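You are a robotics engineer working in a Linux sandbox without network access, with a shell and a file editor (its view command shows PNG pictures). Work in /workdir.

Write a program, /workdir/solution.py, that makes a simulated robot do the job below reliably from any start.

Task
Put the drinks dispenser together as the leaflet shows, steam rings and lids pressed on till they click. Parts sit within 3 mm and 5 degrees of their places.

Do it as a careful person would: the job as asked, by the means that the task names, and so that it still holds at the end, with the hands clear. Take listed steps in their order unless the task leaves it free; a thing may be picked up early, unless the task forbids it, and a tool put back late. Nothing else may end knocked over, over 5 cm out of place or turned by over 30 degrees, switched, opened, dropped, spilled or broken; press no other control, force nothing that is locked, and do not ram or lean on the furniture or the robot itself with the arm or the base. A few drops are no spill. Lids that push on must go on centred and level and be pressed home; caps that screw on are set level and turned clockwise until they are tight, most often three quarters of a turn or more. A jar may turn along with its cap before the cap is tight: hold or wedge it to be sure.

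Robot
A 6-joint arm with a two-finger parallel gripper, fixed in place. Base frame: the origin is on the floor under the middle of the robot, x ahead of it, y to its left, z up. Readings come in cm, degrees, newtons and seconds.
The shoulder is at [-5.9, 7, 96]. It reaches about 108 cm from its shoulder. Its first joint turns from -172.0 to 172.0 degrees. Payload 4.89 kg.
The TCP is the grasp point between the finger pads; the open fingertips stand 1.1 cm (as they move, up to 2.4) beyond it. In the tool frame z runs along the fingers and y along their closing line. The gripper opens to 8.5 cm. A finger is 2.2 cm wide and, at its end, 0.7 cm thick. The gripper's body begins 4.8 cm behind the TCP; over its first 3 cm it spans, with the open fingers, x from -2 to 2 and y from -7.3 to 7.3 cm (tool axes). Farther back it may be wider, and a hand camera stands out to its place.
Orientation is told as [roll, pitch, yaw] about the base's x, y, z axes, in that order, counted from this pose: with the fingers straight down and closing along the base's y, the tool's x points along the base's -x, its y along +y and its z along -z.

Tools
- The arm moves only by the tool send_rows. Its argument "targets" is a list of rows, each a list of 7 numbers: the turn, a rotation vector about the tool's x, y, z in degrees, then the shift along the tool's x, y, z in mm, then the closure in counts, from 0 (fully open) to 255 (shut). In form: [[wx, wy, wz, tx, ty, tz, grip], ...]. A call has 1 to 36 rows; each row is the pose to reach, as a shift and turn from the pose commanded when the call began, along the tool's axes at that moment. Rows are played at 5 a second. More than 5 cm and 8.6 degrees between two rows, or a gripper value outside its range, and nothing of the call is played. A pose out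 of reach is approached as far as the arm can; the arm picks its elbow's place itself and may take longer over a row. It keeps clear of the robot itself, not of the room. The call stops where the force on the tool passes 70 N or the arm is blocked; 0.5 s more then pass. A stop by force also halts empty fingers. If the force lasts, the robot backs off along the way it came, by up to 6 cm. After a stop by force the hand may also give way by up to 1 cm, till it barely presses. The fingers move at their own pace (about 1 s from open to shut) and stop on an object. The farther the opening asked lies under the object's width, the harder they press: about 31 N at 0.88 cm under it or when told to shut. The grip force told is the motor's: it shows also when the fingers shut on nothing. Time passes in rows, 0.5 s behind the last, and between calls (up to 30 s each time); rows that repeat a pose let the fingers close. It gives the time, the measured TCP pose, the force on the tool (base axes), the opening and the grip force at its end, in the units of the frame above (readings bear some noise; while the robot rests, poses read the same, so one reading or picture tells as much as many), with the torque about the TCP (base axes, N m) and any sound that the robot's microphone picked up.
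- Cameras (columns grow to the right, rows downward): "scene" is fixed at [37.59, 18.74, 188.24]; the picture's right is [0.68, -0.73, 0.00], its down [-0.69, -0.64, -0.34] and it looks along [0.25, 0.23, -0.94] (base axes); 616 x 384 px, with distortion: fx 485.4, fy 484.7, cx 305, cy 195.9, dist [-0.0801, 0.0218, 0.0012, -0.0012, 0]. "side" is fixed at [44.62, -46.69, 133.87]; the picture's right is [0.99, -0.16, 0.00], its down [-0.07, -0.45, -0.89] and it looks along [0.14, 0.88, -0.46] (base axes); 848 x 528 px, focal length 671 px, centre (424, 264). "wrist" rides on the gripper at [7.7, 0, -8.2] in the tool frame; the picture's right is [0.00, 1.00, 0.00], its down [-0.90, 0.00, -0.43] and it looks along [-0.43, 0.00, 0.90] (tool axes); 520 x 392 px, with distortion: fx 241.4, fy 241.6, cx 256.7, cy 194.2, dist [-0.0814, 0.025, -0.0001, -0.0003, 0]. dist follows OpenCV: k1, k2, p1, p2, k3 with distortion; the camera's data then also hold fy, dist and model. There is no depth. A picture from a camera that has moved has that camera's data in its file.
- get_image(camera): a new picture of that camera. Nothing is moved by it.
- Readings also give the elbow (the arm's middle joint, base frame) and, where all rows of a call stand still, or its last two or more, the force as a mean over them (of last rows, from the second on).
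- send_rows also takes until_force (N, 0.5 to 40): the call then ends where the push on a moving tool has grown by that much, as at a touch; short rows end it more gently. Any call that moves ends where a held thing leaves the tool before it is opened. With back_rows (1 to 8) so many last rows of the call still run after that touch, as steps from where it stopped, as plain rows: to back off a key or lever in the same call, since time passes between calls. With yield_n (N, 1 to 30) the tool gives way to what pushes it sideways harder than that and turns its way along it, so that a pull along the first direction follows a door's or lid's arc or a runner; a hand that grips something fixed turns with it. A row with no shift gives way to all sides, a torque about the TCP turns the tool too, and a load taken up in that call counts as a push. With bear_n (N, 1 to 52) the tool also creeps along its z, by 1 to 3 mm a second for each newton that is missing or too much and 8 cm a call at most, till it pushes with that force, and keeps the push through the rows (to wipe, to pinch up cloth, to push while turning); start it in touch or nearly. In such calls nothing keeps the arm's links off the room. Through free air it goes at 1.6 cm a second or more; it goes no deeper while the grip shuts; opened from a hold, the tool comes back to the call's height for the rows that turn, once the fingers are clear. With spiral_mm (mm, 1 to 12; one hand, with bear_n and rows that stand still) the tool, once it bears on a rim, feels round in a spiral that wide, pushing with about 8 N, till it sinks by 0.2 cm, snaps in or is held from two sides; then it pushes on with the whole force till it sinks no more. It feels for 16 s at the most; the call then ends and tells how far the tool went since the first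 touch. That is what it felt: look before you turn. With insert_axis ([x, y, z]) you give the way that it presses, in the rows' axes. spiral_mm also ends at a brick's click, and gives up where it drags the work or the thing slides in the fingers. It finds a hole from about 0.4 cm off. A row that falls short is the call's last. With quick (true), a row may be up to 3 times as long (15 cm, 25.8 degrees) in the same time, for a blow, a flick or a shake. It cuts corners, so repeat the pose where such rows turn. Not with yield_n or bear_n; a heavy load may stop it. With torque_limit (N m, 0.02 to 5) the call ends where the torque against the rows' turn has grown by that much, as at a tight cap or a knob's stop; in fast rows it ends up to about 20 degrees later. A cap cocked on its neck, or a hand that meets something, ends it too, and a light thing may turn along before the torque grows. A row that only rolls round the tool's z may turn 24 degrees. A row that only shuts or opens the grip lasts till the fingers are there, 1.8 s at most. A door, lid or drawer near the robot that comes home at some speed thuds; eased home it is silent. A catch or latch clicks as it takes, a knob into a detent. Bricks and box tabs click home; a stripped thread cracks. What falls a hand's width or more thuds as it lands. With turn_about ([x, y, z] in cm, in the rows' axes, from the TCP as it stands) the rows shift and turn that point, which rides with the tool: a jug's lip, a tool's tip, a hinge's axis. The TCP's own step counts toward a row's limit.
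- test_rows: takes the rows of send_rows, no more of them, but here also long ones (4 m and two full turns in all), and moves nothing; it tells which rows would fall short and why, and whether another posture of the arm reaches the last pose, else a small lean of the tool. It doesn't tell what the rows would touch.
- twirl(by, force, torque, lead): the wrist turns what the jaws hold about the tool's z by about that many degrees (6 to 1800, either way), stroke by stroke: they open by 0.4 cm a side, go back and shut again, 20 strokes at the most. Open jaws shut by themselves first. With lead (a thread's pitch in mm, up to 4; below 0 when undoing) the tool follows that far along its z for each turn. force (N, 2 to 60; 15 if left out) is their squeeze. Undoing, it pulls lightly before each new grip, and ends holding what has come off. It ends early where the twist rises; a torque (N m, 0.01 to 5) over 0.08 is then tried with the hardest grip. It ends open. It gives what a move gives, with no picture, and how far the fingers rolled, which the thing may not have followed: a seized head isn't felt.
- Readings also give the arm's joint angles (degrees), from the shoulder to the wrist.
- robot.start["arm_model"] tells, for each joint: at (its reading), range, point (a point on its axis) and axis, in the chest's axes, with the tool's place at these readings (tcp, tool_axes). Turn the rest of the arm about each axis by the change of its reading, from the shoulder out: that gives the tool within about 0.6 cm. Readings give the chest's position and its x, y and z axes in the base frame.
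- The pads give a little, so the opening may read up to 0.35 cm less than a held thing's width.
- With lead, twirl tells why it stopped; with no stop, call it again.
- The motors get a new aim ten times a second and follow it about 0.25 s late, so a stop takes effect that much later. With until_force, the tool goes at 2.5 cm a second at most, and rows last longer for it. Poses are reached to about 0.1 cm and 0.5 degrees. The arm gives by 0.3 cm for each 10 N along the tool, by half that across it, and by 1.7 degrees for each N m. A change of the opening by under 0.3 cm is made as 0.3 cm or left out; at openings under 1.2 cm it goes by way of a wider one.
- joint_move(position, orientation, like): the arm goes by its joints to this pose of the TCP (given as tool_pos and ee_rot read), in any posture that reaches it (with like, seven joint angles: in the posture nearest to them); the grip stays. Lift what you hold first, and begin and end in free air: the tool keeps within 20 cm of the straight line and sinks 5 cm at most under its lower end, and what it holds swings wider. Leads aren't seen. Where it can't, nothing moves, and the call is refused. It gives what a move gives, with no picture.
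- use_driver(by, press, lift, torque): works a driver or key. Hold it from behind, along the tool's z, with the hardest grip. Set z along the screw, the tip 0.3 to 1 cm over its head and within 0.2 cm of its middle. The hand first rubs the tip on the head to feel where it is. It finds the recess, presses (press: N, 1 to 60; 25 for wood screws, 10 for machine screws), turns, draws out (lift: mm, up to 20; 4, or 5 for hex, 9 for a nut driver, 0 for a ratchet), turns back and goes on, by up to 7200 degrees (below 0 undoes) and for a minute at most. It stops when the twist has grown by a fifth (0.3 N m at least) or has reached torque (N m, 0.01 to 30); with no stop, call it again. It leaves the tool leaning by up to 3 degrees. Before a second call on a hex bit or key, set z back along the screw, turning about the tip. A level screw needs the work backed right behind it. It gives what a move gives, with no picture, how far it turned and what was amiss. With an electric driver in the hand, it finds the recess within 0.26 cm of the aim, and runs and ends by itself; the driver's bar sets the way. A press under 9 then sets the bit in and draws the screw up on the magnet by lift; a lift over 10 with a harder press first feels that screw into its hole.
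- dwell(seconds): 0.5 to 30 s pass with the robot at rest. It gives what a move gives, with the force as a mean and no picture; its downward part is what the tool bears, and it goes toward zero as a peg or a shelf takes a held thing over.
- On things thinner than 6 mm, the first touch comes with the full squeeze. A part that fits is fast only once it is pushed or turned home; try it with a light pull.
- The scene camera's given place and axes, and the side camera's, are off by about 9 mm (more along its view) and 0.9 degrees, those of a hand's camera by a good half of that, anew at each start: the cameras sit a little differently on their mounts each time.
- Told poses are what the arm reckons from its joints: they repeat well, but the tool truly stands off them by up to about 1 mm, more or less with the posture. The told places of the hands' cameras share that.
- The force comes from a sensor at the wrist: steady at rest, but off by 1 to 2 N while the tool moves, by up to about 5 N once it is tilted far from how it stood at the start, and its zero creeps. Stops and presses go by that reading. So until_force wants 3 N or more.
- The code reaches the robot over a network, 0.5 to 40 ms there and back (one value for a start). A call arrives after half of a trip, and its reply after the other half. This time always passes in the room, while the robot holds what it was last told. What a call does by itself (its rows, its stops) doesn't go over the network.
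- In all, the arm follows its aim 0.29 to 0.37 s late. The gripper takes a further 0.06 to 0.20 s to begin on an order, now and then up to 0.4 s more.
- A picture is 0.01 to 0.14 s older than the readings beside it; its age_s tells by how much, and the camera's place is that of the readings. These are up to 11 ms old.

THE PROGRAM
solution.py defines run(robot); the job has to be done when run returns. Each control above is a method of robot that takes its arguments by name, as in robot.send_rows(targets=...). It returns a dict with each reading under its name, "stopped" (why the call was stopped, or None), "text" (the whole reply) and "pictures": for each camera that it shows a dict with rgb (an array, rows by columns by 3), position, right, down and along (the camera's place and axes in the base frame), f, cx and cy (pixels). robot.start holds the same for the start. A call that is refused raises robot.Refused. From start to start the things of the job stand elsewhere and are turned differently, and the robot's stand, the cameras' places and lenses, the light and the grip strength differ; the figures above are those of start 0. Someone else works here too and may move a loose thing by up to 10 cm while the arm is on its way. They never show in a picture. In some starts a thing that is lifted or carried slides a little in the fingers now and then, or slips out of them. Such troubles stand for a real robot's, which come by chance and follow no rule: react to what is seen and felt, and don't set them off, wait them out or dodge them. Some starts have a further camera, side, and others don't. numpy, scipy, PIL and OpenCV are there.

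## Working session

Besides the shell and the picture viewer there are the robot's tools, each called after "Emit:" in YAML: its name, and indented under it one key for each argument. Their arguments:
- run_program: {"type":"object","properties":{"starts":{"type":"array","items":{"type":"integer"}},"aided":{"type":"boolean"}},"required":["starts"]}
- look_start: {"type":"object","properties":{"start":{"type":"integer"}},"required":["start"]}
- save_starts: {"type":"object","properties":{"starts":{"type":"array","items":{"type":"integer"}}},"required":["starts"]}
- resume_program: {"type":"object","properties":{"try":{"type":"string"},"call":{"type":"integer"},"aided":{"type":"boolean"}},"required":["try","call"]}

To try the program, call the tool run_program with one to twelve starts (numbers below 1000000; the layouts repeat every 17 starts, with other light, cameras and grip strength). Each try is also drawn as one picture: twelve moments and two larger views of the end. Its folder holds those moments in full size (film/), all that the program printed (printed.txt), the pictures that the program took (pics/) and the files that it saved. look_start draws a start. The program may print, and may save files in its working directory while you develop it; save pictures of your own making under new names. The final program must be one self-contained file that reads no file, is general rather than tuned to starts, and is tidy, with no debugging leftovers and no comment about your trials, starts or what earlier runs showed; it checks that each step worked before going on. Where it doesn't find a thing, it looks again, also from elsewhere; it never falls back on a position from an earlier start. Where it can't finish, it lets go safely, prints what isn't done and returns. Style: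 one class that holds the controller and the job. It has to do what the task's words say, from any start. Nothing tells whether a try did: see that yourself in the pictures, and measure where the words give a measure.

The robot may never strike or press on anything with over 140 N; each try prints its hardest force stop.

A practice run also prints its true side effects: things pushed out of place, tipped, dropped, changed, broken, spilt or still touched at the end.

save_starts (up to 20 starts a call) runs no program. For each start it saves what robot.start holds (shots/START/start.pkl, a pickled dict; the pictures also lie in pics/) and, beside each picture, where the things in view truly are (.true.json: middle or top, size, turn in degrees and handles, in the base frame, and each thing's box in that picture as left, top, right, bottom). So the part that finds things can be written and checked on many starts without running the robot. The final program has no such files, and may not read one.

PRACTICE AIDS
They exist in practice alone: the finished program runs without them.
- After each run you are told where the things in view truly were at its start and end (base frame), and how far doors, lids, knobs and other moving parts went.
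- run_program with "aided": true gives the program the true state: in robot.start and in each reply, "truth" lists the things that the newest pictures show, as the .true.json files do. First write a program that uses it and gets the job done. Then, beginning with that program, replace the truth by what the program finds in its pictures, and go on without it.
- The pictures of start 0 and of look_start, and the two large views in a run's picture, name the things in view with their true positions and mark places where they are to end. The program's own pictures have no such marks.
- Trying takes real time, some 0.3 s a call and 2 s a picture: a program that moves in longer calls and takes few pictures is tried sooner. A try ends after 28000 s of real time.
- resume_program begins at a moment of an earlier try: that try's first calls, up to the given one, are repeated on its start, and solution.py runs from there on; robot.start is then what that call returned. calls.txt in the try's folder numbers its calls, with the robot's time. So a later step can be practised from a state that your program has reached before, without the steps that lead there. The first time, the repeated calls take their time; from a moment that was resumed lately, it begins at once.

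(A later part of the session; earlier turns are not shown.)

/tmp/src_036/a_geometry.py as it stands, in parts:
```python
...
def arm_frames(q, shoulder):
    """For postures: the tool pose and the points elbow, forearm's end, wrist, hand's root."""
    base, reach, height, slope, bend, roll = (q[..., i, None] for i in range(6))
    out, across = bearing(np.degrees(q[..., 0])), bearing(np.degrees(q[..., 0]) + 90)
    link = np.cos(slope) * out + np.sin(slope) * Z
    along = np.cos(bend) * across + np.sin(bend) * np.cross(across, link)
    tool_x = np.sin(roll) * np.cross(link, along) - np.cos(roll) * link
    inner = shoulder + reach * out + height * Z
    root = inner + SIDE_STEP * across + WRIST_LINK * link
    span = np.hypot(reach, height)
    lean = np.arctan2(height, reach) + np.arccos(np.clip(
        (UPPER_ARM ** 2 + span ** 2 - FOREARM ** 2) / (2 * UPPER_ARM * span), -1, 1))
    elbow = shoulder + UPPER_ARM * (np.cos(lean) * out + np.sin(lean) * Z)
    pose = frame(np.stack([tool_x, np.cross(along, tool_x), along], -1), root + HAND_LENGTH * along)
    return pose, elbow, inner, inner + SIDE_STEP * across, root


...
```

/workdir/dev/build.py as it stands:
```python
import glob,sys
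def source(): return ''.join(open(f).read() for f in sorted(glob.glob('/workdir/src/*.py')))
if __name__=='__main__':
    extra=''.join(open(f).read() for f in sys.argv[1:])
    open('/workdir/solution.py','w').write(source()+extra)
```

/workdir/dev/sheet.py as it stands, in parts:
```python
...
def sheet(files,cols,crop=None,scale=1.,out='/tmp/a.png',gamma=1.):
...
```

```bash
cd /workdir && sed -i 's/    base, reach, height, slope, bend, roll = (q\[..., i, None\] for i in range(6))/    reach, height, slope, bend, roll = (q[..., i, None] for i in range(1, 6))/' src/a_geometry.py && grep -n "reach, height, slope" src/a_geometry.py && python dev/build.py && python -m py_compile solution.py && cp solution.py /tmp/final_a.py; ls runs/037_start242/pics | tail -8; ls runs/037_start242/film; cat runs/037_start242/printed.txt
```

```text
130:    reach, height, slope, bend, roll = (q[..., i, None] for i in range(1, 6))
981_wrist.json
981_wrist.png
987_wrist.json
987_wrist.png
993_wrist.json
993_wrist.png
997_wrist.json
997_wrist.png
00_0s.png
01_82s.png
02_132s.png
03_211s.png
04_298s.png
05_463s.png
06_645s.png
07_941s.png
08_1105s.png
09_1361s.png
10_1595s.png
11_1884s.png
The dispenser is assembled.
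t1884 real1945 cpu165 rss239 9:slipped out; 10:isn't where it was; 10:part not found; 10:isn't where it was; 10:part not found; 16:no hold on the part; 16:slipped out
```

Emit:
run_program:
  starts: [1000,1001,1002,1003,1004,1005,1006,1007,1008,1009,1010,1011]

```text
start 1000: the program ran to its end; ended at 950 s after 489 calls; force stops 0; side effects: none; picture: runs/038_start1000/film.png
truly, at the start (base frame, cm): drinks dispenser body middle [57.6, 50.3, 81.9], turned -51.0 degrees; drip pan middle [81.9, 30.3, 75.7], turned -45.0 degrees; drip grid middle [73.7, 23.5, 75.5], turned -45.0 degrees; red nozzle middle [69.4, 38.7, 76.6], turned -120.0 degrees; mixing funnel middle [62.5, 25.0, 76.7], turned -45.0 degrees; orange canister middle [44.5, 65.1, 78.3], turned -45.0 degrees; powder stirrer middle [24.0, 80.0, 76.8], turned 141.0 degrees; red nozzle middle [89.8, 16.8, 75.6], turned -122.0 degrees; mixing funnel middle [68.9, 18.7, 76.7], turned -45.0 degrees; cocoa canister middle [38.2, 71.4, 78.3], turned -45.0 degrees; powder stirrer middle [28.2, 62.4, 77.8], turned -137.0 degrees; red nozzle middle [74.9, 11.1, 76.6], turned 48.0 degrees; mixing funnel middle [81.6, 8.6, 75.7], turned -107.0 degrees; tea canister middle [31.8, 77.8, 78.3], turned -45.0 degrees; powder stirrer middle [40.8, 36.8, 76.8], turned 64.0 degrees; steam ring middle [57.7, 20.2, 75.7], turned -45.0 degrees
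truly, at the end (base frame, cm): drinks dispenser body middle [57.7, 50.3, 81.9], turned -51.0 degrees; drip pan middle [52.1, 45.9, 75.9], turned -51.0 degrees; drip grid middle [53.8, 47.3, 76.5], turned -51.0 degrees; red nozzle middle [49.2, 53.6, 85.1], turned -96.0 degrees; mixing funnel middle [49.1, 53.6, 87.4], turned -17.0 degrees; orange canister middle [53.6, 57.1, 92.3], turned -51.0 degrees; powder stirrer middle [65.7, 46.7, 92.2], turned 129.0 degrees; red nozzle middle [59.0, 41.5, 85.1], turned -95.0 degrees; mixing funnel middle [54.3, 47.5, 87.4], turned -15.0 degrees; cocoa canister middle [58.6, 51.0, 92.3], turned -51.0 degrees; powder stirrer middle [60.7, 52.8, 92.2], turned -142.0 degrees; red nozzle middle [54.3, 47.5, 85.1], turned 81.0 degrees; mixing funnel middle [58.9, 41.5, 87.4], turned -49.0 degrees; tea canister middle [63.5, 44.9, 92.3], turned -51.0 degrees; powder stirrer middle [55.8, 59.0, 92.2], turned 44.0 degrees; steam ring middle [49.1, 53.6, 89.2], turned -20.0 degrees
The dispenser is assembled.

start 1001: the program ran to its end; ended at 1160 s after 568 calls; force stops 0; side effects: none; picture: runs/038_start1001/film.png
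truly, at the start (base frame, cm): drinks dispenser body middle [69.6, 61.1, 81.9], turned 153.0 degrees; drip pan middle [92.5, 40.9, 75.7], turned -45.0 degrees; drip grid middle [84.3, 34.1, 75.5], turned -45.0 degrees; red nozzle middle [81.2, 46.5, 76.6], turned -45.0 degrees; mixing funnel middle [73.1, 35.6, 76.7], turned -45.0 degrees; orange canister middle [55.2, 75.7, 78.3], turned -45.0 degrees; powder stirrer middle [30.5, 87.3, 76.8], turned -12.0 degrees; red nozzle middle [84.9, 42.8, 76.6], turned -45.0 degrees; mixing funnel middle [79.5, 29.3, 76.7], turned -45.0 degrees; cocoa canister middle [48.8, 82.0, 78.3], turned -45.0 degrees; powder stirrer middle [40.9, 74.1, 77.8], turned -45.0 degrees; red nozzle middle [100.5, 28.1, 75.6], turned 141.0 degrees; mixing funnel middle [94.7, 21.8, 75.7], turned 87.0 degrees; tea canister middle [42.4, 88.4, 78.3], turned -45.0 degrees; powder stirrer middle [36.8, 59.3, 77.8], turned -121.0 degrees; steam ring middle [68.3, 30.8, 75.7], turned -45.0 degrees
truly, at the end (base frame, cm): drinks dispenser body middle [63.5, 55.1, 81.9], turned -117.0 degrees; drip pan middle [57.1, 58.3, 75.9], turned -117.0 degrees; drip grid middle [59.1, 57.3, 76.5], turned 63.0 degrees; red nozzle middle [63.1, 64.1, 85.1], turned -33.0 degrees; mixing funnel middle [63.1, 64.1, 87.4], turned 57.0 degrees; orange canister middle [68.0, 61.4, 92.3], turned -117.0 degrees; powder stirrer middle [63.5, 46.3, 92.2], turned -17.0 degrees; red nozzle middle [59.5, 57.1, 85.1], turned -27.0 degrees; mixing funnel middle [59.6, 57.1, 87.4], turned 12.0 degrees; cocoa canister middle [64.5, 54.6, 92.3], turned -117.0 degrees; powder stirrer middle [70.5, 60.1, 92.2], turned -26.0 degrees; red nozzle middle [56.0, 50.2, 85.1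], turned 162.0 degrees; mixing funnel middle [56.0, 50.2, 87.4], turned 97.0 degrees; tea canister middle [60.9, 47.6, 92.3], turned -117.0 degrees; powder stirrer middle [67.0, 53.3, 92.2], turned -117.0 degrees; steam ring middle [63.1, 64.1, 89.2], turned -20.0 degrees
The dispenser is assembled.

start 1002: the program ran to its end; ended at 1137 s after 609 calls; force stops 0; side effects: none; picture: runs/038_start1002/film.png
truly, at the start (base frame, cm): drinks dispenser body middle [65.6, 43.0, 81.9], turned -45.0 degrees; drip pan middle [92.5, 26.7, 75.7], turned -45.0 degrees; drip grid middle [84.3, 19.9, 75.5], turned -45.0 degrees; red nozzle middle [81.3, 39.1, 75.2], turned -140.0 degrees; mixing funnel middle [73.1, 21.5, 76.7], turned -45.0 degrees; orange canister middle [55.2, 61.5, 78.3], turned -45.0 degrees; powder stirrer middle [32.7, 67.0, 77.8], turned -148.0 degrees; red nozzle middle [96.0, 8.6, 75.6], turned 66.0 degrees; mixing funnel middle [79.5, 15.1, 76.7], turned -45.0 degrees; cocoa canister middle [48.8, 67.9, 78.3], turned -45.0 degrees; powder stirrer middle [40.9, 60.0, 77.8], turned -45.0 degrees; red nozzle middle [103.4, 16.8, 75.6], turned 46.0 degrees; mixing funnel middle [85.8, 8.8, 76.7], turned -45.0 degrees; tea canister middle [42.4, 74.2, 78.3], turned -45.0 degrees; powder stirrer middle [44.6, 47.0, 77.8], turned -111.0 degrees; steam ring middle [68.3, 16.7, 75.7], turned -45.0 degrees
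truly, at the end (base frame, cm): drinks dispenser body middle [65.6, 43.0, 81.9], turned -45.0 degrees; drip pan middle [60.6, 37.9, 75.9], turned -45.0 degrees; drip grid middle [62.2, 39.5, 76.5], turned 135.0 degrees; red nozzle middle [57.1, 45.3, 85.1], turned 67.0 degrees; mixing funnel middle [57.0, 45.3, 87.4], turned -47.0 degrees; orange canister middle [60.9, 49.3, 92.3], turned -45.0 degrees; powder stirrer middle [73.8, 40.2, 92.2], turned 135.0 degrees; red nozzle middle [62.5, 39.8, 85.1], turned 107.0 degrees; mixing funnel middle [62.5, 39.8, 87.4], turned -40.0 degrees; cocoa canister middle [66.3, 43.8, 92.3], turned -45.0 degrees; powder stirrer middle [68.3, 45.8, 92.2], turned -45.0 degrees; red nozzle middle [67.9, 34.2, 85.1], turned 68.0 degrees; mixing funnel middle [67.8, 34.2, 87.4], turned -22.0 degrees; tea canister middle [71.9, 38.2, 92.3], turned -45.0 degrees; powder stirrer middle [62.9, 51.2, 92.2], turned -135.0 degrees; steam ring middle [57.0, 45.3, 89.2], turned -50.0 degrees
The dispenser is assembled.

start 1003: the program ran to its end; ended at 1073 s after 554 calls; force stops 0; side effects: none; picture: runs/038_start1003/film.png
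truly, at the start (base frame, cm): drinks dispenser body middle [66.8, 50.3, 81.9], turned -38.0 degrees; drip pan middle [92.5, 33.8, 75.7], turned -45.0 degrees; drip grid middle [84.3, 27.0, 75.5], turned -45.0 degrees; red nozzle middle [81.2, 39.5, 76.6], turned -45.0 degrees; mixing funnel middle [73.1, 28.6, 76.7], turned -45.0 degrees; orange canister middle [55.2, 68.6, 78.3], turned -45.0 degrees; powder stirrer middle [31.9, 80.8, 76.8], turned -39.0 degrees; red nozzle middle [84.9, 35.8, 76.6], turned -45.0 degrees; mixing funnel middle [79.5, 22.2, 76.7], turned -45.0 degrees; cocoa canister middle [48.8, 75.0, 78.3], turned -45.0 degrees; powder stirrer middle [40.9, 67.0, 77.8], turned -45.0 degrees; red nozzle middle [86.9, 7.4, 75.6], turned 99.0 degrees; mixing funnel middle [90.6, 11.6, 76.3], turned -129.0 degrees; tea canister middle [42.4, 81.3, 78.3], turned -45.0 degrees; powder stirrer middle [48.9, 48.3, 76.0], turned -132.0 degrees; steam ring middle [68.3, 23.8, 75.7], turned -45.0 degrees
truly, at the end (base frame, cm): drinks dispenser body middle [66.8, 50.3, 81.9], turned -38.0 degrees; drip pan middle [62.4, 44.6, 75.9], turned -38.0 degrees; drip grid middle [63.7, 46.4, 76.5], turned -38.0 degrees; red nozzle middle [57.9, 51.6, 85.1], turned -36.0 degrees; mixing funnel middle [57.9, 51.6, 87.4], turned -47.0 degrees; orange canister middle [61.3, 56.1, 92.3], turned -38.0 degrees; powder stirrer middle [75.3, 48.7, 92.2], turned -125.0 degrees; red nozzle middle [64.0, 46.8, 85.1], turned -29.0 degrees; mixing funnel middle [63.9, 46.8, 87.4], turned -15.0 degrees; cocoa canister middle [67.4, 51.3, 92.3], turned -38.0 degrees; powder stirrer middle [69.1, 53.5, 92.2], turned -36.0 degrees; red nozzle middle [70.2, 42.1, 85.1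], turned 121.0 degrees; mixing funnel middle [70.1, 42.1, 87.4], turned -81.0 degrees; tea canister middle [73.7, 46.4, 92.3], turned -38.0 degrees; powder stirrer middle [63.1, 58.2, 92.2], turned -128.0 degrees; steam ring middle [57.9, 51.6, 89.2], turned -24.0 degrees
The dispenser is assembled.

start 1004: the program ran to its end; ended at 981 s after 510 calls; force stops 0; side effects: none; picture: runs/038_start1004/film.png
truly, at the start (base frame, cm): drinks dispenser body middle [60.2, 57.6, 81.9], turned -43.0 degrees; drip pan middle [85.4, 40.9, 75.7], turned -45.0 degrees; drip grid middle [77.2, 34.1, 75.5], turned -45.0 degrees; red nozzle middle [74.1, 46.5, 76.6], turned -45.0 degrees; mixing funnel middle [66.0, 35.6, 76.7], turned -45.0 degrees; orange canister middle [48.1, 75.7, 78.3], turned -45.0 degrees; powder stirrer middle [28.9, 79.6, 77.8], turned 57.0 degrees; red nozzle middle [94.1, 25.3, 75.2], turned 54.0 degrees; mixing funnel middle [72.4, 29.3, 76.7], turned -45.0 degrees; cocoa canister middle [41.7, 82.0, 78.3], turned -45.0 degrees; powder stirrer middle [33.8, 74.1, 77.8], turned -45.0 degrees; red nozzle middle [95.7, 31.5, 75.6], turned 90.0 degrees; mixing funnel middle [84.3, 17.8, 75.7], turned -18.0 degrees; tea canister middle [35.4, 88.4, 78.3], turned -45.0 degrees; powder stirrer middle [42.9, 66.2, 77.8], turned -111.0 degrees; steam ring middle [61.2, 30.8, 75.7], turned -45.0 degrees
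truly, at the end (base frame, cm): drinks dispenser body middle [60.2, 57.6, 81.9], turned -43.0 degrees; drip pan middle [55.3, 52.4, 75.9], turned -43.0 degrees; drip grid middle [56.7, 54.1, 76.5], turned 137.0 degrees; mixing funnel middle [51.3, 59.6, 87.4], turned -60.0 degrees; orange canister middle [55.2, 63.7, 92.3], turned -43.0 degrees; powder stirrer middle [68.6, 55.1, 92.2], turned 46.0 degrees; red nozzle middle [62.9, 49.0, 85.1], turned 46.0 degrees; mixing funnel middle [57.1, 54.3, 87.4], turned -19.0 degrees; cocoa canister middle [60.9, 58.4, 92.3], turned -43.0 degrees; powder stirrer middle [62.8, 60.5, 92.2], turned -43.0 degrees; red nozzle middle [57.1, 54.4, 85.1], turned 118.0 degrees; mixing funnel middle [62.9, 48.9, 87.4], turned 46.0 degrees; tea canister middle [66.7, 53.0, 92.3], turned -43.0 degrees; powder stirrer middle [57.1, 65.8, 92.2], turned -134.0 degrees; steam ring middle [51.3, 59.6, 89.2], turned -14.0 degrees; orange canister lid middle [57.2, 65.7, 96.4], turned -43.0 degrees
The dispenser is assembled.

start 1005: the program ran to its end; ended at 1343 s after 673 calls; force stops 0; side effects: none; picture: runs/038_start1005/film.png
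truly, at the start (base frame, cm): drinks dispenser body middle [67.4, 56.0, 81.9], turned 54.0 degrees; drip pan middle [89.0, 37.3, 75.7], turned -45.0 degrees; drip grid middle [80.8, 30.5, 75.5], turned -45.0 degrees; red nozzle middle [76.5, 45.5, 76.6], turned -62.0 degrees; mixing funnel middle [69.6, 32.1, 76.7], turned -45.0 degrees; orange canister middle [51.2, 72.7, 78.3], turned -46.0 degrees; powder stirrer middle [28.5, 79.7, 77.8], turned 109.0 degrees; red nozzle middle [68.2, 22.6, 76.6], turned 141.0 degrees; mixing funnel middle [75.9, 25.7, 76.7], turned -45.0 degrees; cocoa canister middle [45.0, 79.1, 78.3], turned -46.0 degrees; powder stirrer middle [36.9, 71.4, 77.8], turned -46.0 degrees; red nozzle middle [90.9, 19.4, 75.6], turned -22.0 degrees; mixing funnel middle [96.7, 22.8, 75.7], turned -28.0 degrees; tea canister middle [38.7, 85.6, 78.3], turned -46.0 degrees; powder stirrer middle [40.0, 61.8, 77.8], turned 155.0 degrees; steam ring middle [64.8, 27.3, 75.7], turned -45.0 degrees
truly, at the end (base frame, cm): drinks dispenser body middle [67.4, 56.0, 81.9], turned 54.0 degrees; drip pan middle [73.3, 51.7, 75.9], turned 54.0 degrees; drip grid middle [71.4, 53.0, 76.5], turned -126.0 degrees; red nozzle middle [66.6, 47.1, 85.1], turned -69.0 degrees; mixing funnel middle [66.5, 47.1, 87.4], turned 16.0 degrees; orange canister middle [62.0, 50.3, 92.3], turned 54.0 degrees; powder stirrer middle [68.7, 64.6, 92.2], turned -24.0 degrees; red nozzle middle [71.1, 53.3, 85.1], turned 159.0 degrees; mixing funnel middle [71.0, 53.3, 87.4], turned -30.0 degrees; cocoa canister middle [66.5, 56.6, 92.3], turned 54.0 degrees; powder stirrer middle [64.2, 58.2, 92.2], turned -36.0 degrees; red nozzle middle [75.6, 59.7, 85.1], turned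 11.0 degrees; mixing funnel middle [75.6, 59.8, 87.4], turned -45.0 degrees; tea canister middle [71.0, 63.0, 92.3], turned 54.0 degrees; powder stirrer middle [59.7, 51.9, 92.2], turned 145.0 degrees; steam ring middle [66.5, 47.1, 89.2], turned -27.0 degrees
The dispenser is assembled.

start 1006: the program ran to its end; ended at 1128 s after 577 calls; force stops 0; side effects: none; picture: runs/038_start1006/film.png
truly, at the start (base frame, cm): drinks dispenser body middle [56.3, 42.5, 81.9], turned -131.0 degrees; drip pan middle [81.9, 30.3, 75.7], turned -45.0 degrees; drip grid middle [73.7, 23.5, 75.5], turned -45.0 degrees; red nozzle middle [70.7, 38.6, 76.6], turned -36.0 degrees; mixing funnel middle [62.5, 25.0, 76.7], turned -45.0 degrees; orange canister middle [50.4, 65.5, 78.3], turned 80.0 degrees; powder stirrer middle [27.1, 78.1, 77.8], turned -141.0 degrees; red nozzle middle [74.2, 32.2, 76.6], turned -45.0 degrees; mixing funnel middle [89.4, 16.6, 76.2], turned 121.0 degrees; cocoa canister middle [37.9, 70.2, 78.3], turned -48.0 degrees; powder stirrer middle [29.5, 62.7, 77.8], turned -48.0 degrees; red nozzle middle [84.0, 22.5, 76.6], turned -45.0 degrees; mixing funnel middle [80.9, 6.8, 75.7], turned -83.0 degrees; tea canister middle [38.6, 85.4, 77.3], turned -135.0 degrees; powder stirrer middle [41.0, 56.2, 77.8], turned 121.0 degrees; steam ring middle [57.7, 20.2, 75.7], turned -45.0 degrees
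truly, at the end (base frame, cm): drinks dispenser body middle [58.8, 49.3, 81.9], turned -118.0 degrees; drip pan middle [52.5, 52.5, 75.9], turned -118.0 degrees; drip grid middle [54.5, 51.6, 76.5], turned 62.0 degrees; mixing funnel middle [58.4, 58.4, 87.4], turned 30.0 degrees; orange canister middle [63.4, 55.6, 92.3], turned -118.0 degrees; powder stirrer middle [58.6, 40.5, 92.2], turned 152.0 degrees; mixing funnel middle [54.9, 51.4, 87.4], turned 149.0 degrees; cocoa canister middle [59.8, 48.7, 92.3], turned -118.0 degrees; powder stirrer middle [65.8, 54.3, 92.2], turned -117.0 degrees; red nozzle middle [51.2, 44.4, 85.1], turned -18.0 degrees; mixing funnel middle [51.2, 44.5, 87.4], turned -43.0 degrees; tea canister middle [56.2, 41.8, 92.3], turned -117.0 degrees; powder stirrer middle [62.2, 47.4, 92.2], turned 62.0 degrees; steam ring middle [58.4, 58.4, 89.2], turned -20.0 degrees; orange canister lid middle [65.8, 54.3, 96.4], turned 63.0 degrees; steam ring middle [54.9, 51.4, 89.2], turned -7.0 degrees
The dispenser is assembled.

start 1007: the program ran to its end; ended at 1513 s after 749 calls; force stops 0; side effects: none; picture: runs/038_start1007/film.png
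truly, at the start (base frame, cm): drinks dispenser body middle [61.7, 53.6, 81.9], turned -133.0 degrees; drip pan middle [92.5, 40.9, 75.7], turned -45.0 degrees; drip grid middle [84.3, 34.1, 75.5], turned -45.0 degrees; red nozzle middle [72.2, 47.3, 75.2], turned -133.0 degrees; mixing funnel middle [73.1, 35.6, 76.7], turned -45.0 degrees; orange canister middle [55.2, 75.0, 78.3], turned -45.0 degrees; powder stirrer middle [24.8, 85.6, 75.3], turned -119.0 degrees; red nozzle middle [104.8, 30.2, 75.2], turned -99.0 degrees; mixing funnel middle [79.5, 29.3, 76.7], turned -45.0 degrees; cocoa canister middle [48.8, 81.3, 78.3], turned -45.0 degrees; powder stirrer middle [38.5, 72.1, 77.8], turned -139.0 degrees; red nozzle middle [97.6, 24.2, 75.6], turned 90.0 degrees; mixing funnel middle [85.8, 22.9, 76.7], turned -45.0 degrees; tea canister middle [45.2, 93.7, 78.3], turned -150.0 degrees; powder stirrer middle [47.3, 67.1, 77.8], turned -45.0 degrees; steam ring middle [68.3, 30.8, 75.7], turned -45.0 degrees
truly, at the end (base frame, cm): drinks dispenser body middle [64.4, 53.8, 81.9], turned -117.0 degrees; drip pan middle [58.1, 57.0, 75.9], turned -117.0 degrees; drip grid middle [60.1, 56.0, 76.5], turned 63.0 degrees; red nozzle middle [64.1, 62.8, 85.1], turned 93.0 degrees; mixing funnel middle [64.1, 62.8, 87.4], turned -129.0 degrees; orange canister middle [68.9, 60.3, 92.3], turned -117.0 degrees; powder stirrer middle [64.4, 45.2, 92.2], turned -26.0 degrees; red nozzle middle [56.8, 48.9, 85.1], turned -41.0 degrees; mixing funnel middle [60.4, 56.0, 87.4], turned 7.0 degrees; cocoa canister middle [65.4, 53.3, 92.3], turned -117.0 degrees; powder stirrer middle [67.9, 52.0, 92.2], turned 152.0 degrees; red nozzle middle [60.4, 55.9,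 85.1], turned 107.0 degrees; mixing funnel middle [56.9, 48.9, 87.4], turned -21.0 degrees; tea canister middle [61.9, 46.4, 92.3], turned -117.0 degrees; steam ring middle [64.1, 62.8, 89.2], turned -25.0 degrees; orange canister lid middle [71.4, 59.0, 96.3], turned 64.0 degrees
The dispenser is assembled.

start 1008: the program ran to its end; ended at 991 s after 519 calls; force stops 0; side effects: none; picture: runs/038_start1008/film.png
truly, at the start (base frame, cm): drinks dispenser body middle [57.2, 41.6, 81.9], turned 139.0 degrees; drip pan middle [81.9, 23.2, 75.7], turned -45.0 degrees; drip grid middle [73.7, 16.4, 75.5], turned -45.0 degrees; red nozzle middle [70.6, 28.8, 76.6], turned -45.0 degrees; mixing funnel middle [62.5, 18.0, 76.7], turned -45.0 degrees; orange canister middle [45.0, 58.1, 78.3], turned -45.0 degrees; powder stirrer middle [24.8, 74.6, 76.8], turned -149.0 degrees; red nozzle middle [83.4, 3.9, 75.6], turned -60.0 degrees; mixing funnel middle [68.9, 11.6, 76.7], turned -45.0 degrees; cocoa canister middle [38.7, 64.5, 78.3], turned -45.0 degrees; powder stirrer middle [30.7, 56.6, 77.8], turned -45.0 degrees; red nozzle middle [89.9, 6.5, 75.2], turned 23.0 degrees; mixing funnel middle [75.2, 5.2, 76.7], turned -45.0 degrees; tea canister middle [32.3, 70.9, 78.3], turned -45.0 degrees; powder stirrer middle [37.1, 50.2, 77.8], turned -45.0 degrees; steam ring middle [75.0, -6.1, 74.7], turned 70.0 degrees
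truly, at the end (base frame, cm): drinks dispenser body middle [54.3, 38.7, 81.9], turned 139.0 degrees; drip pan middle [59.0, 44.1, 75.9], turned 139.0 degrees; drip grid middle [57.5, 42.4, 76.5], turned 139.0 degrees; mixing funnel middle [63.2, 37.0, 87.4], turned -3.0 degrees; orange canister middle [59.6, 32.8, 92.3], turned 139.0 degrees; powder stirrer middle [45.8, 40.9, 92.2], turned 139.0 degrees; red nozzle middle [57.3, 42.2, 85.1], turned -30.0 degrees; mixing funnel middle [57.3, 42.2, 87.4], turned -7.0 degrees; cocoa canister middle [53.6, 37.8, 92.3], turned 140.0 degrees; powder stirrer middle [51.9, 35.8, 92.2], turned -40.0 degrees; red nozzle middle [51.4, 47.2, 85.1], turned -27.0 degrees; mixing funnel middle [51.4, 47.2, 87.4], turned -6.0 degrees; tea canister middle [47.6, 43.0, 92.3], turned 139.0 degrees; powder stirrer middle [57.7, 30.7, 92.2], turned -41.0 degrees; steam ring middle [51.4, 47.2, 89.2], turned 120.0 degrees; orange canister lid middle [57.7, 30.7, 96.3], turned 140.0 degrees
The dispenser is assembled.

start 1009: the program ran to its end; ended at 1153 s after 590 calls; force stops 0; side effects: none; picture: runs/038_start1009/film.png
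truly, at the start (base frame, cm): drinks dispenser body middle [60.4, 48.6, 81.9], turned -152.0 degrees; drip pan middle [85.4, 33.8, 75.7], turned -45.0 degrees; drip grid middle [77.2, 27.0, 75.5], turned -45.0 degrees; red nozzle middle [74.1, 39.5, 76.6], turned -45.0 degrees; mixing funnel middle [66.0, 28.6, 76.7], turned -45.0 degrees; orange canister middle [48.1, 68.6, 78.3], turned -45.0 degrees; powder stirrer middle [21.9, 81.5, 76.8], turned 48.0 degrees; red nozzle middle [89.6, 16.3, 75.6], turned 38.0 degrees; mixing funnel middle [72.4, 22.2, 76.7], turned -45.0 degrees; cocoa canister middle [41.7, 75.0, 78.3], turned -45.0 degrees; powder stirrer middle [33.8, 67.0, 77.8], turned -45.0 degrees; red nozzle middle [95.5, 17.6, 75.6], turned -42.0 degrees; mixing funnel middle [78.8, 15.8, 76.7], turned -45.0 degrees; tea canister middle [35.4, 81.3, 78.3], turned -45.0 degrees; powder stirrer middle [42.6, 52.1, 76.8], turned 137.0 degrees; steam ring middle [61.1, 21.9, 75.7], turned 50.0 degrees
truly, at the end (base frame, cm): drinks dispenser body middle [57.5, 48.7, 81.9], turned -160.0 degrees; drip pan middle [55.0, 55.4, 75.9], turned -160.0 degrees; drip grid middle [55.8, 53.3, 76.5], turned 20.0 degrees; red nozzle middle [63.4, 55.7, 85.1], turned -35.0 degrees; mixing funnel middle [63.4, 55.7, 87.4], turned -19.0 degrees; orange canister middle [67.1, 45.1, 92.3], turned 20.0 degrees; powder stirrer middle [58.9, 45.1, 92.2], turned 20.0 degrees; red nozzle middle [56.0, 53.0, 85.1], turned 69.0 degrees; mixing funnel middle [56.0, 53.0, 87.4], turned -11.0 degrees; cocoa canister middle [57.9, 47.7, 92.3], turned -160.0 degrees; powder stirrer middle [66.2, 47.8, 92.2], turned -70.0 degrees; red nozzle middle [48.6, 50.3, 85.1], turned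 95.0 degrees; mixing funnel middle [48.5, 50.4, 87.4], turned -7.0 degrees; tea canister middle [50.6, 45.0, 92.3], turned -160.0 degrees; powder stirrer middle [51.6, 42.3, 92.2], turned 110.0 degrees; steam ring middle [63.4, 55.7, 89.2], turned 74.0 degrees
The dispenser is assembled.

start 1010: the program ran to its end; ended at 984 s after 506 calls; force stops 0; side effects: none; picture: runs/038_start1010/film.png
truly, at the start (base frame, cm): drinks dispenser body middle [58.5, 57.1, 81.9], turned -45.0 degrees; drip pan middle [85.4, 40.9, 75.7], turned -45.0 degrees; drip grid middle [77.2, 34.1, 75.5], turned -45.0 degrees; red nozzle middle [66.8, 45.8, 75.5], turned 150.0 degrees; mixing funnel middle [66.0, 35.6, 76.7], turned -45.0 degrees; orange canister middle [52.5, 76.9, 78.3], turned 130.0 degrees; powder stirrer middle [21.4, 88.1, 76.8], turned -114.0 degrees; red nozzle middle [88.7, 24.5, 75.6], turned 113.0 degrees; mixing funnel middle [72.4, 29.3, 76.7], turned -45.0 degrees; cocoa canister middle [41.7, 82.0, 78.3], turned -45.0 degrees; powder stirrer middle [33.8, 74.1, 77.8], turned -45.0 degrees; red nozzle middle [87.5, 33.1, 76.6], turned -45.0 degrees; mixing funnel middle [78.8, 22.9, 76.7], turned -45.0 degrees; tea canister middle [37.4, 90.6, 78.3], turned -36.0 degrees; powder stirrer middle [39.6, 55.2, 76.8], turned 44.0 degrees; steam ring middle [61.2, 30.8, 75.7], turned -45.0 degrees
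truly, at the end (base frame, cm): drinks dispenser body middle [58.6, 57.1, 81.9], turned -45.0 degrees; drip pan middle [53.5, 52.0, 75.9], turned -45.0 degrees; drip grid middle [55.1, 53.6, 76.5], turned -45.0 degrees; red nozzle middle [49.9, 59.4, 85.1], turned 120.0 degrees; mixing funnel middle [49.9, 59.4, 87.4], turned -17.0 degrees; orange canister middle [53.8, 63.5, 92.3], turned -45.0 degrees; powder stirrer middle [66.8, 54.4, 92.2], turned 138.0 degrees; red nozzle middle [60.8, 48.4, 85.1], turned 140.0 degrees; mixing funnel middle [55.2, 54.0, 87.4], turned -18.0 degrees; cocoa canister middle [59.4, 57.9, 92.3], turned -44.0 degrees; powder stirrer middle [61.4, 59.9, 92.2], turned -44.0 degrees; red nozzle middle [55.3, 54.0, 85.1], turned -23.0 degrees; mixing funnel middle [60.8, 48.4, 87.4], turned -22.0 degrees; tea canister middle [64.8, 52.4, 92.3], turned -45.0 degrees; powder stirrer middle [55.8, 65.4, 92.2], turned -45.0 degrees; steam ring middle [49.9, 59.4, 89.2], turned -26.0 degrees
The dispenser is assembled.

start 1011: the program ran to its end; ended at 992 s after 522 calls; force stops 0; side effects: none; picture: runs/038_start1011/film.png
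truly, at the start (base frame, cm): drinks dispenser body middle [60.4, 45.5, 81.9], turned -42.0 degrees; drip pan middle [86.3, 27.1, 75.7], turned -50.0 degrees; drip grid middle [77.6, 21.0, 75.5], turned -50.0 degrees; red nozzle middle [75.5, 33.7, 76.6], turned -50.0 degrees; mixing funnel middle [89.3, 8.1, 76.2], turned -145.0 degrees; orange canister middle [48.1, 61.5, 78.3], turned -45.0 degrees; powder stirrer middle [29.8, 74.9, 77.8], turned -52.0 degrees; red nozzle middle [78.9, 29.7, 76.6], turned -50.0 degrees; mixing funnel middle [72.4, 16.6, 76.7], turned -50.0 degrees; cocoa canister middle [41.7, 67.9, 78.3], turned -45.0 degrees; powder stirrer middle [33.8, 60.0, 77.8], turned -45.0 degrees; red nozzle middle [87.8, 19.2, 76.6], turned -50.0 degrees; mixing funnel middle [78.2, 9.7, 76.7], turned -50.0 degrees; tea canister middle [39.9, 79.2, 78.3], turned 156.0 degrees; powder stirrer middle [43.8, 51.9, 77.8], turned 40.0 degrees; steam ring middle [63.3, 18.4, 75.7], turned 147.0 degrees
truly, at the end (base frame, cm): drinks dispenser body middle [60.4, 45.5, 81.9], turned -42.0 degrees; drip pan middle [55.6, 40.2, 75.9], turned -42.0 degrees; drip grid middle [57.1, 41.8, 76.5], turned -42.0 degrees; red nozzle middle [51.7, 47.4, 85.1], turned -25.0 degrees; mixing funnel middle [63.0, 36.9, 87.4], turned -78.0 degrees; orange canister middle [55.4, 51.5, 92.3], turned -42.0 degrees; powder stirrer middle [68.8, 43.1, 92.2], turned -133.0 degrees; red nozzle middle [57.4, 42.2, 85.1], turned -39.0 degrees; mixing funnel middle [51.7, 47.4, 87.4], turned -22.0 degrees; cocoa canister middle [61.1, 46.3, 92.3], turned -42.0 degrees; powder stirrer middle [62.9, 48.4, 92.2], turned -42.0 degrees; red nozzle middle [63.1, 36.9, 85.1],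 turned -36.0 degrees; mixing funnel middle [57.4, 42.2, 87.4], turned 4.0 degrees; tea canister middle [67.0, 41.1, 92.3], turned -42.0 degrees; powder stirrer middle [57.2, 53.7, 92.2], turned 49.0 degrees; steam ring middle [51.7, 47.4, 89.2], turned -178.0 degrees
The dispenser is assembled.
```

View /workdir/runs/038_start1009/film.png

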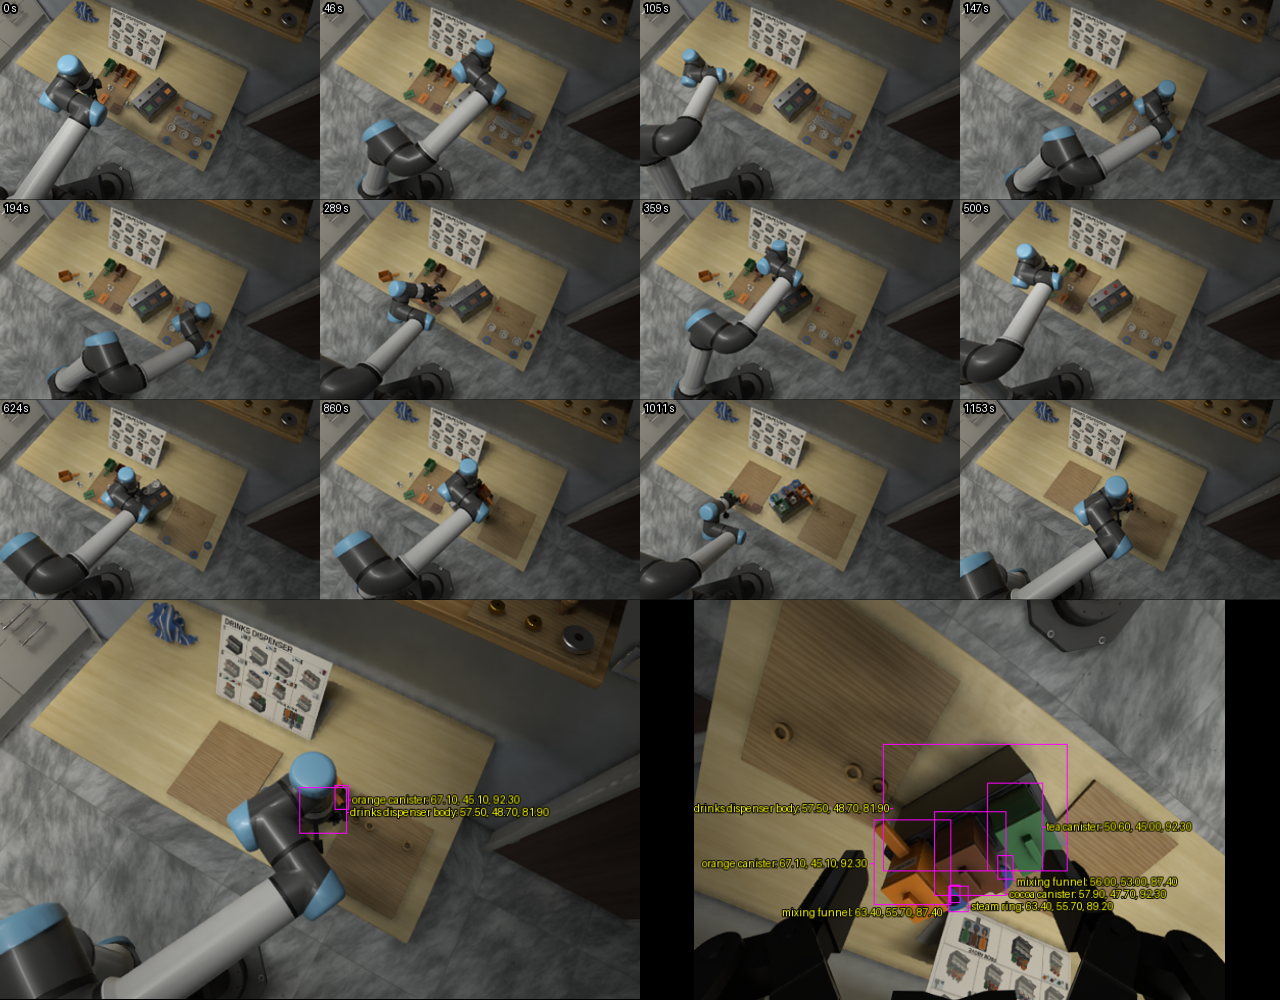

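```bash
cd /workdir && ls runs/038_start1009/pics/*wrist.png | sed 's/.*\///; s/_wrist.png//' | sort -n | tr '\n' ' '; echo; head -3 runs/038_start1009/calls.txt; cat runs/038_start1009/pics/002_wrist.json 2>/dev/null | head -c 900
```

```text
000 002 005 007 009 012 014 016 019 021 023 026 028 031 033 036 038 041 043 045 049 058 068 082 084 087 089 094 102 112 120 129 132 135 139 147 155 157 163 170 180 189 192 194 196 202 210 216 222 229 236 239 241 247 256 263 265 267 270 272 274 278 284 291 295 303 309 314 321 327 331 338 345 349 356 363 373 381 387 398 406 412 422 424 429 432 434 436 438 440 442 444 446 450 458 464 468 476 482 486 493 499 504 511 517 521 528 534 538 544 550 553 555 560 567 573 585 593 599 610 617 624 634 636 638 640 
1 4.2 s send_rows
2 4.2 s get_image
3 6.5 s send_rows
{"position": [60.37, -0.77, 115.06], "right": [0.0156, 0.9999, -0.0009], "down": [0.9023, -0.0138, 0.4307], "along": [0.4307, -0.0076, -0.9024], "f": 241.4, "cx": 256.7, "cy": 194.2, "fy": 241.6, "dist": [-0.0814, 0.025, -0.0001, -0.0003, 0], "model": "radial", "age_s": 0.073}
```

```bash
cd /workdir/dev && python -c "
from sheet import *
d='/workdir/runs/038_start1009/pics/'
sheet([d+f'{n:03}_wrist.png' for n in (49,58,68,406,412,422,424,429,432,434,436,438,440,442,444,446,450,458,464,468)],4,scale=.9,gamma=.8)"; grep -n get_image ../runs/038_start1009/calls.txt | sed -n '19,26p;78,96p' | cut -d: -f2 | tr '\n' ';'
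```

```text
38 56.3 s get_image;41 92.1 s get_image;48 106.0 s get_image;56 120.2 s get_image;67 139.4 s get_image;69 143.0 s get_image;71 147.4 s get_image;73 151.1 s get_image;345 706.2 s get_image;356 725.8 s get_image;363 740.3 s get_image;369 749.1 s get_image;379 767.2 s get_image;381 770.8 s get_image;385 777.5 s get_image;388 783.4 s get_image;390 789.0 s get_image;392 790.9 s get_image;394 793.1 s get_image;396 796.1 s get_image;398 799.1 s get_image;400 804.3 s get_image;402 807.5 s get_image;406 813.4 s get_image;413 829.1 s get_image;419 837.9 s get_image;423 844.9 s get_image;
```

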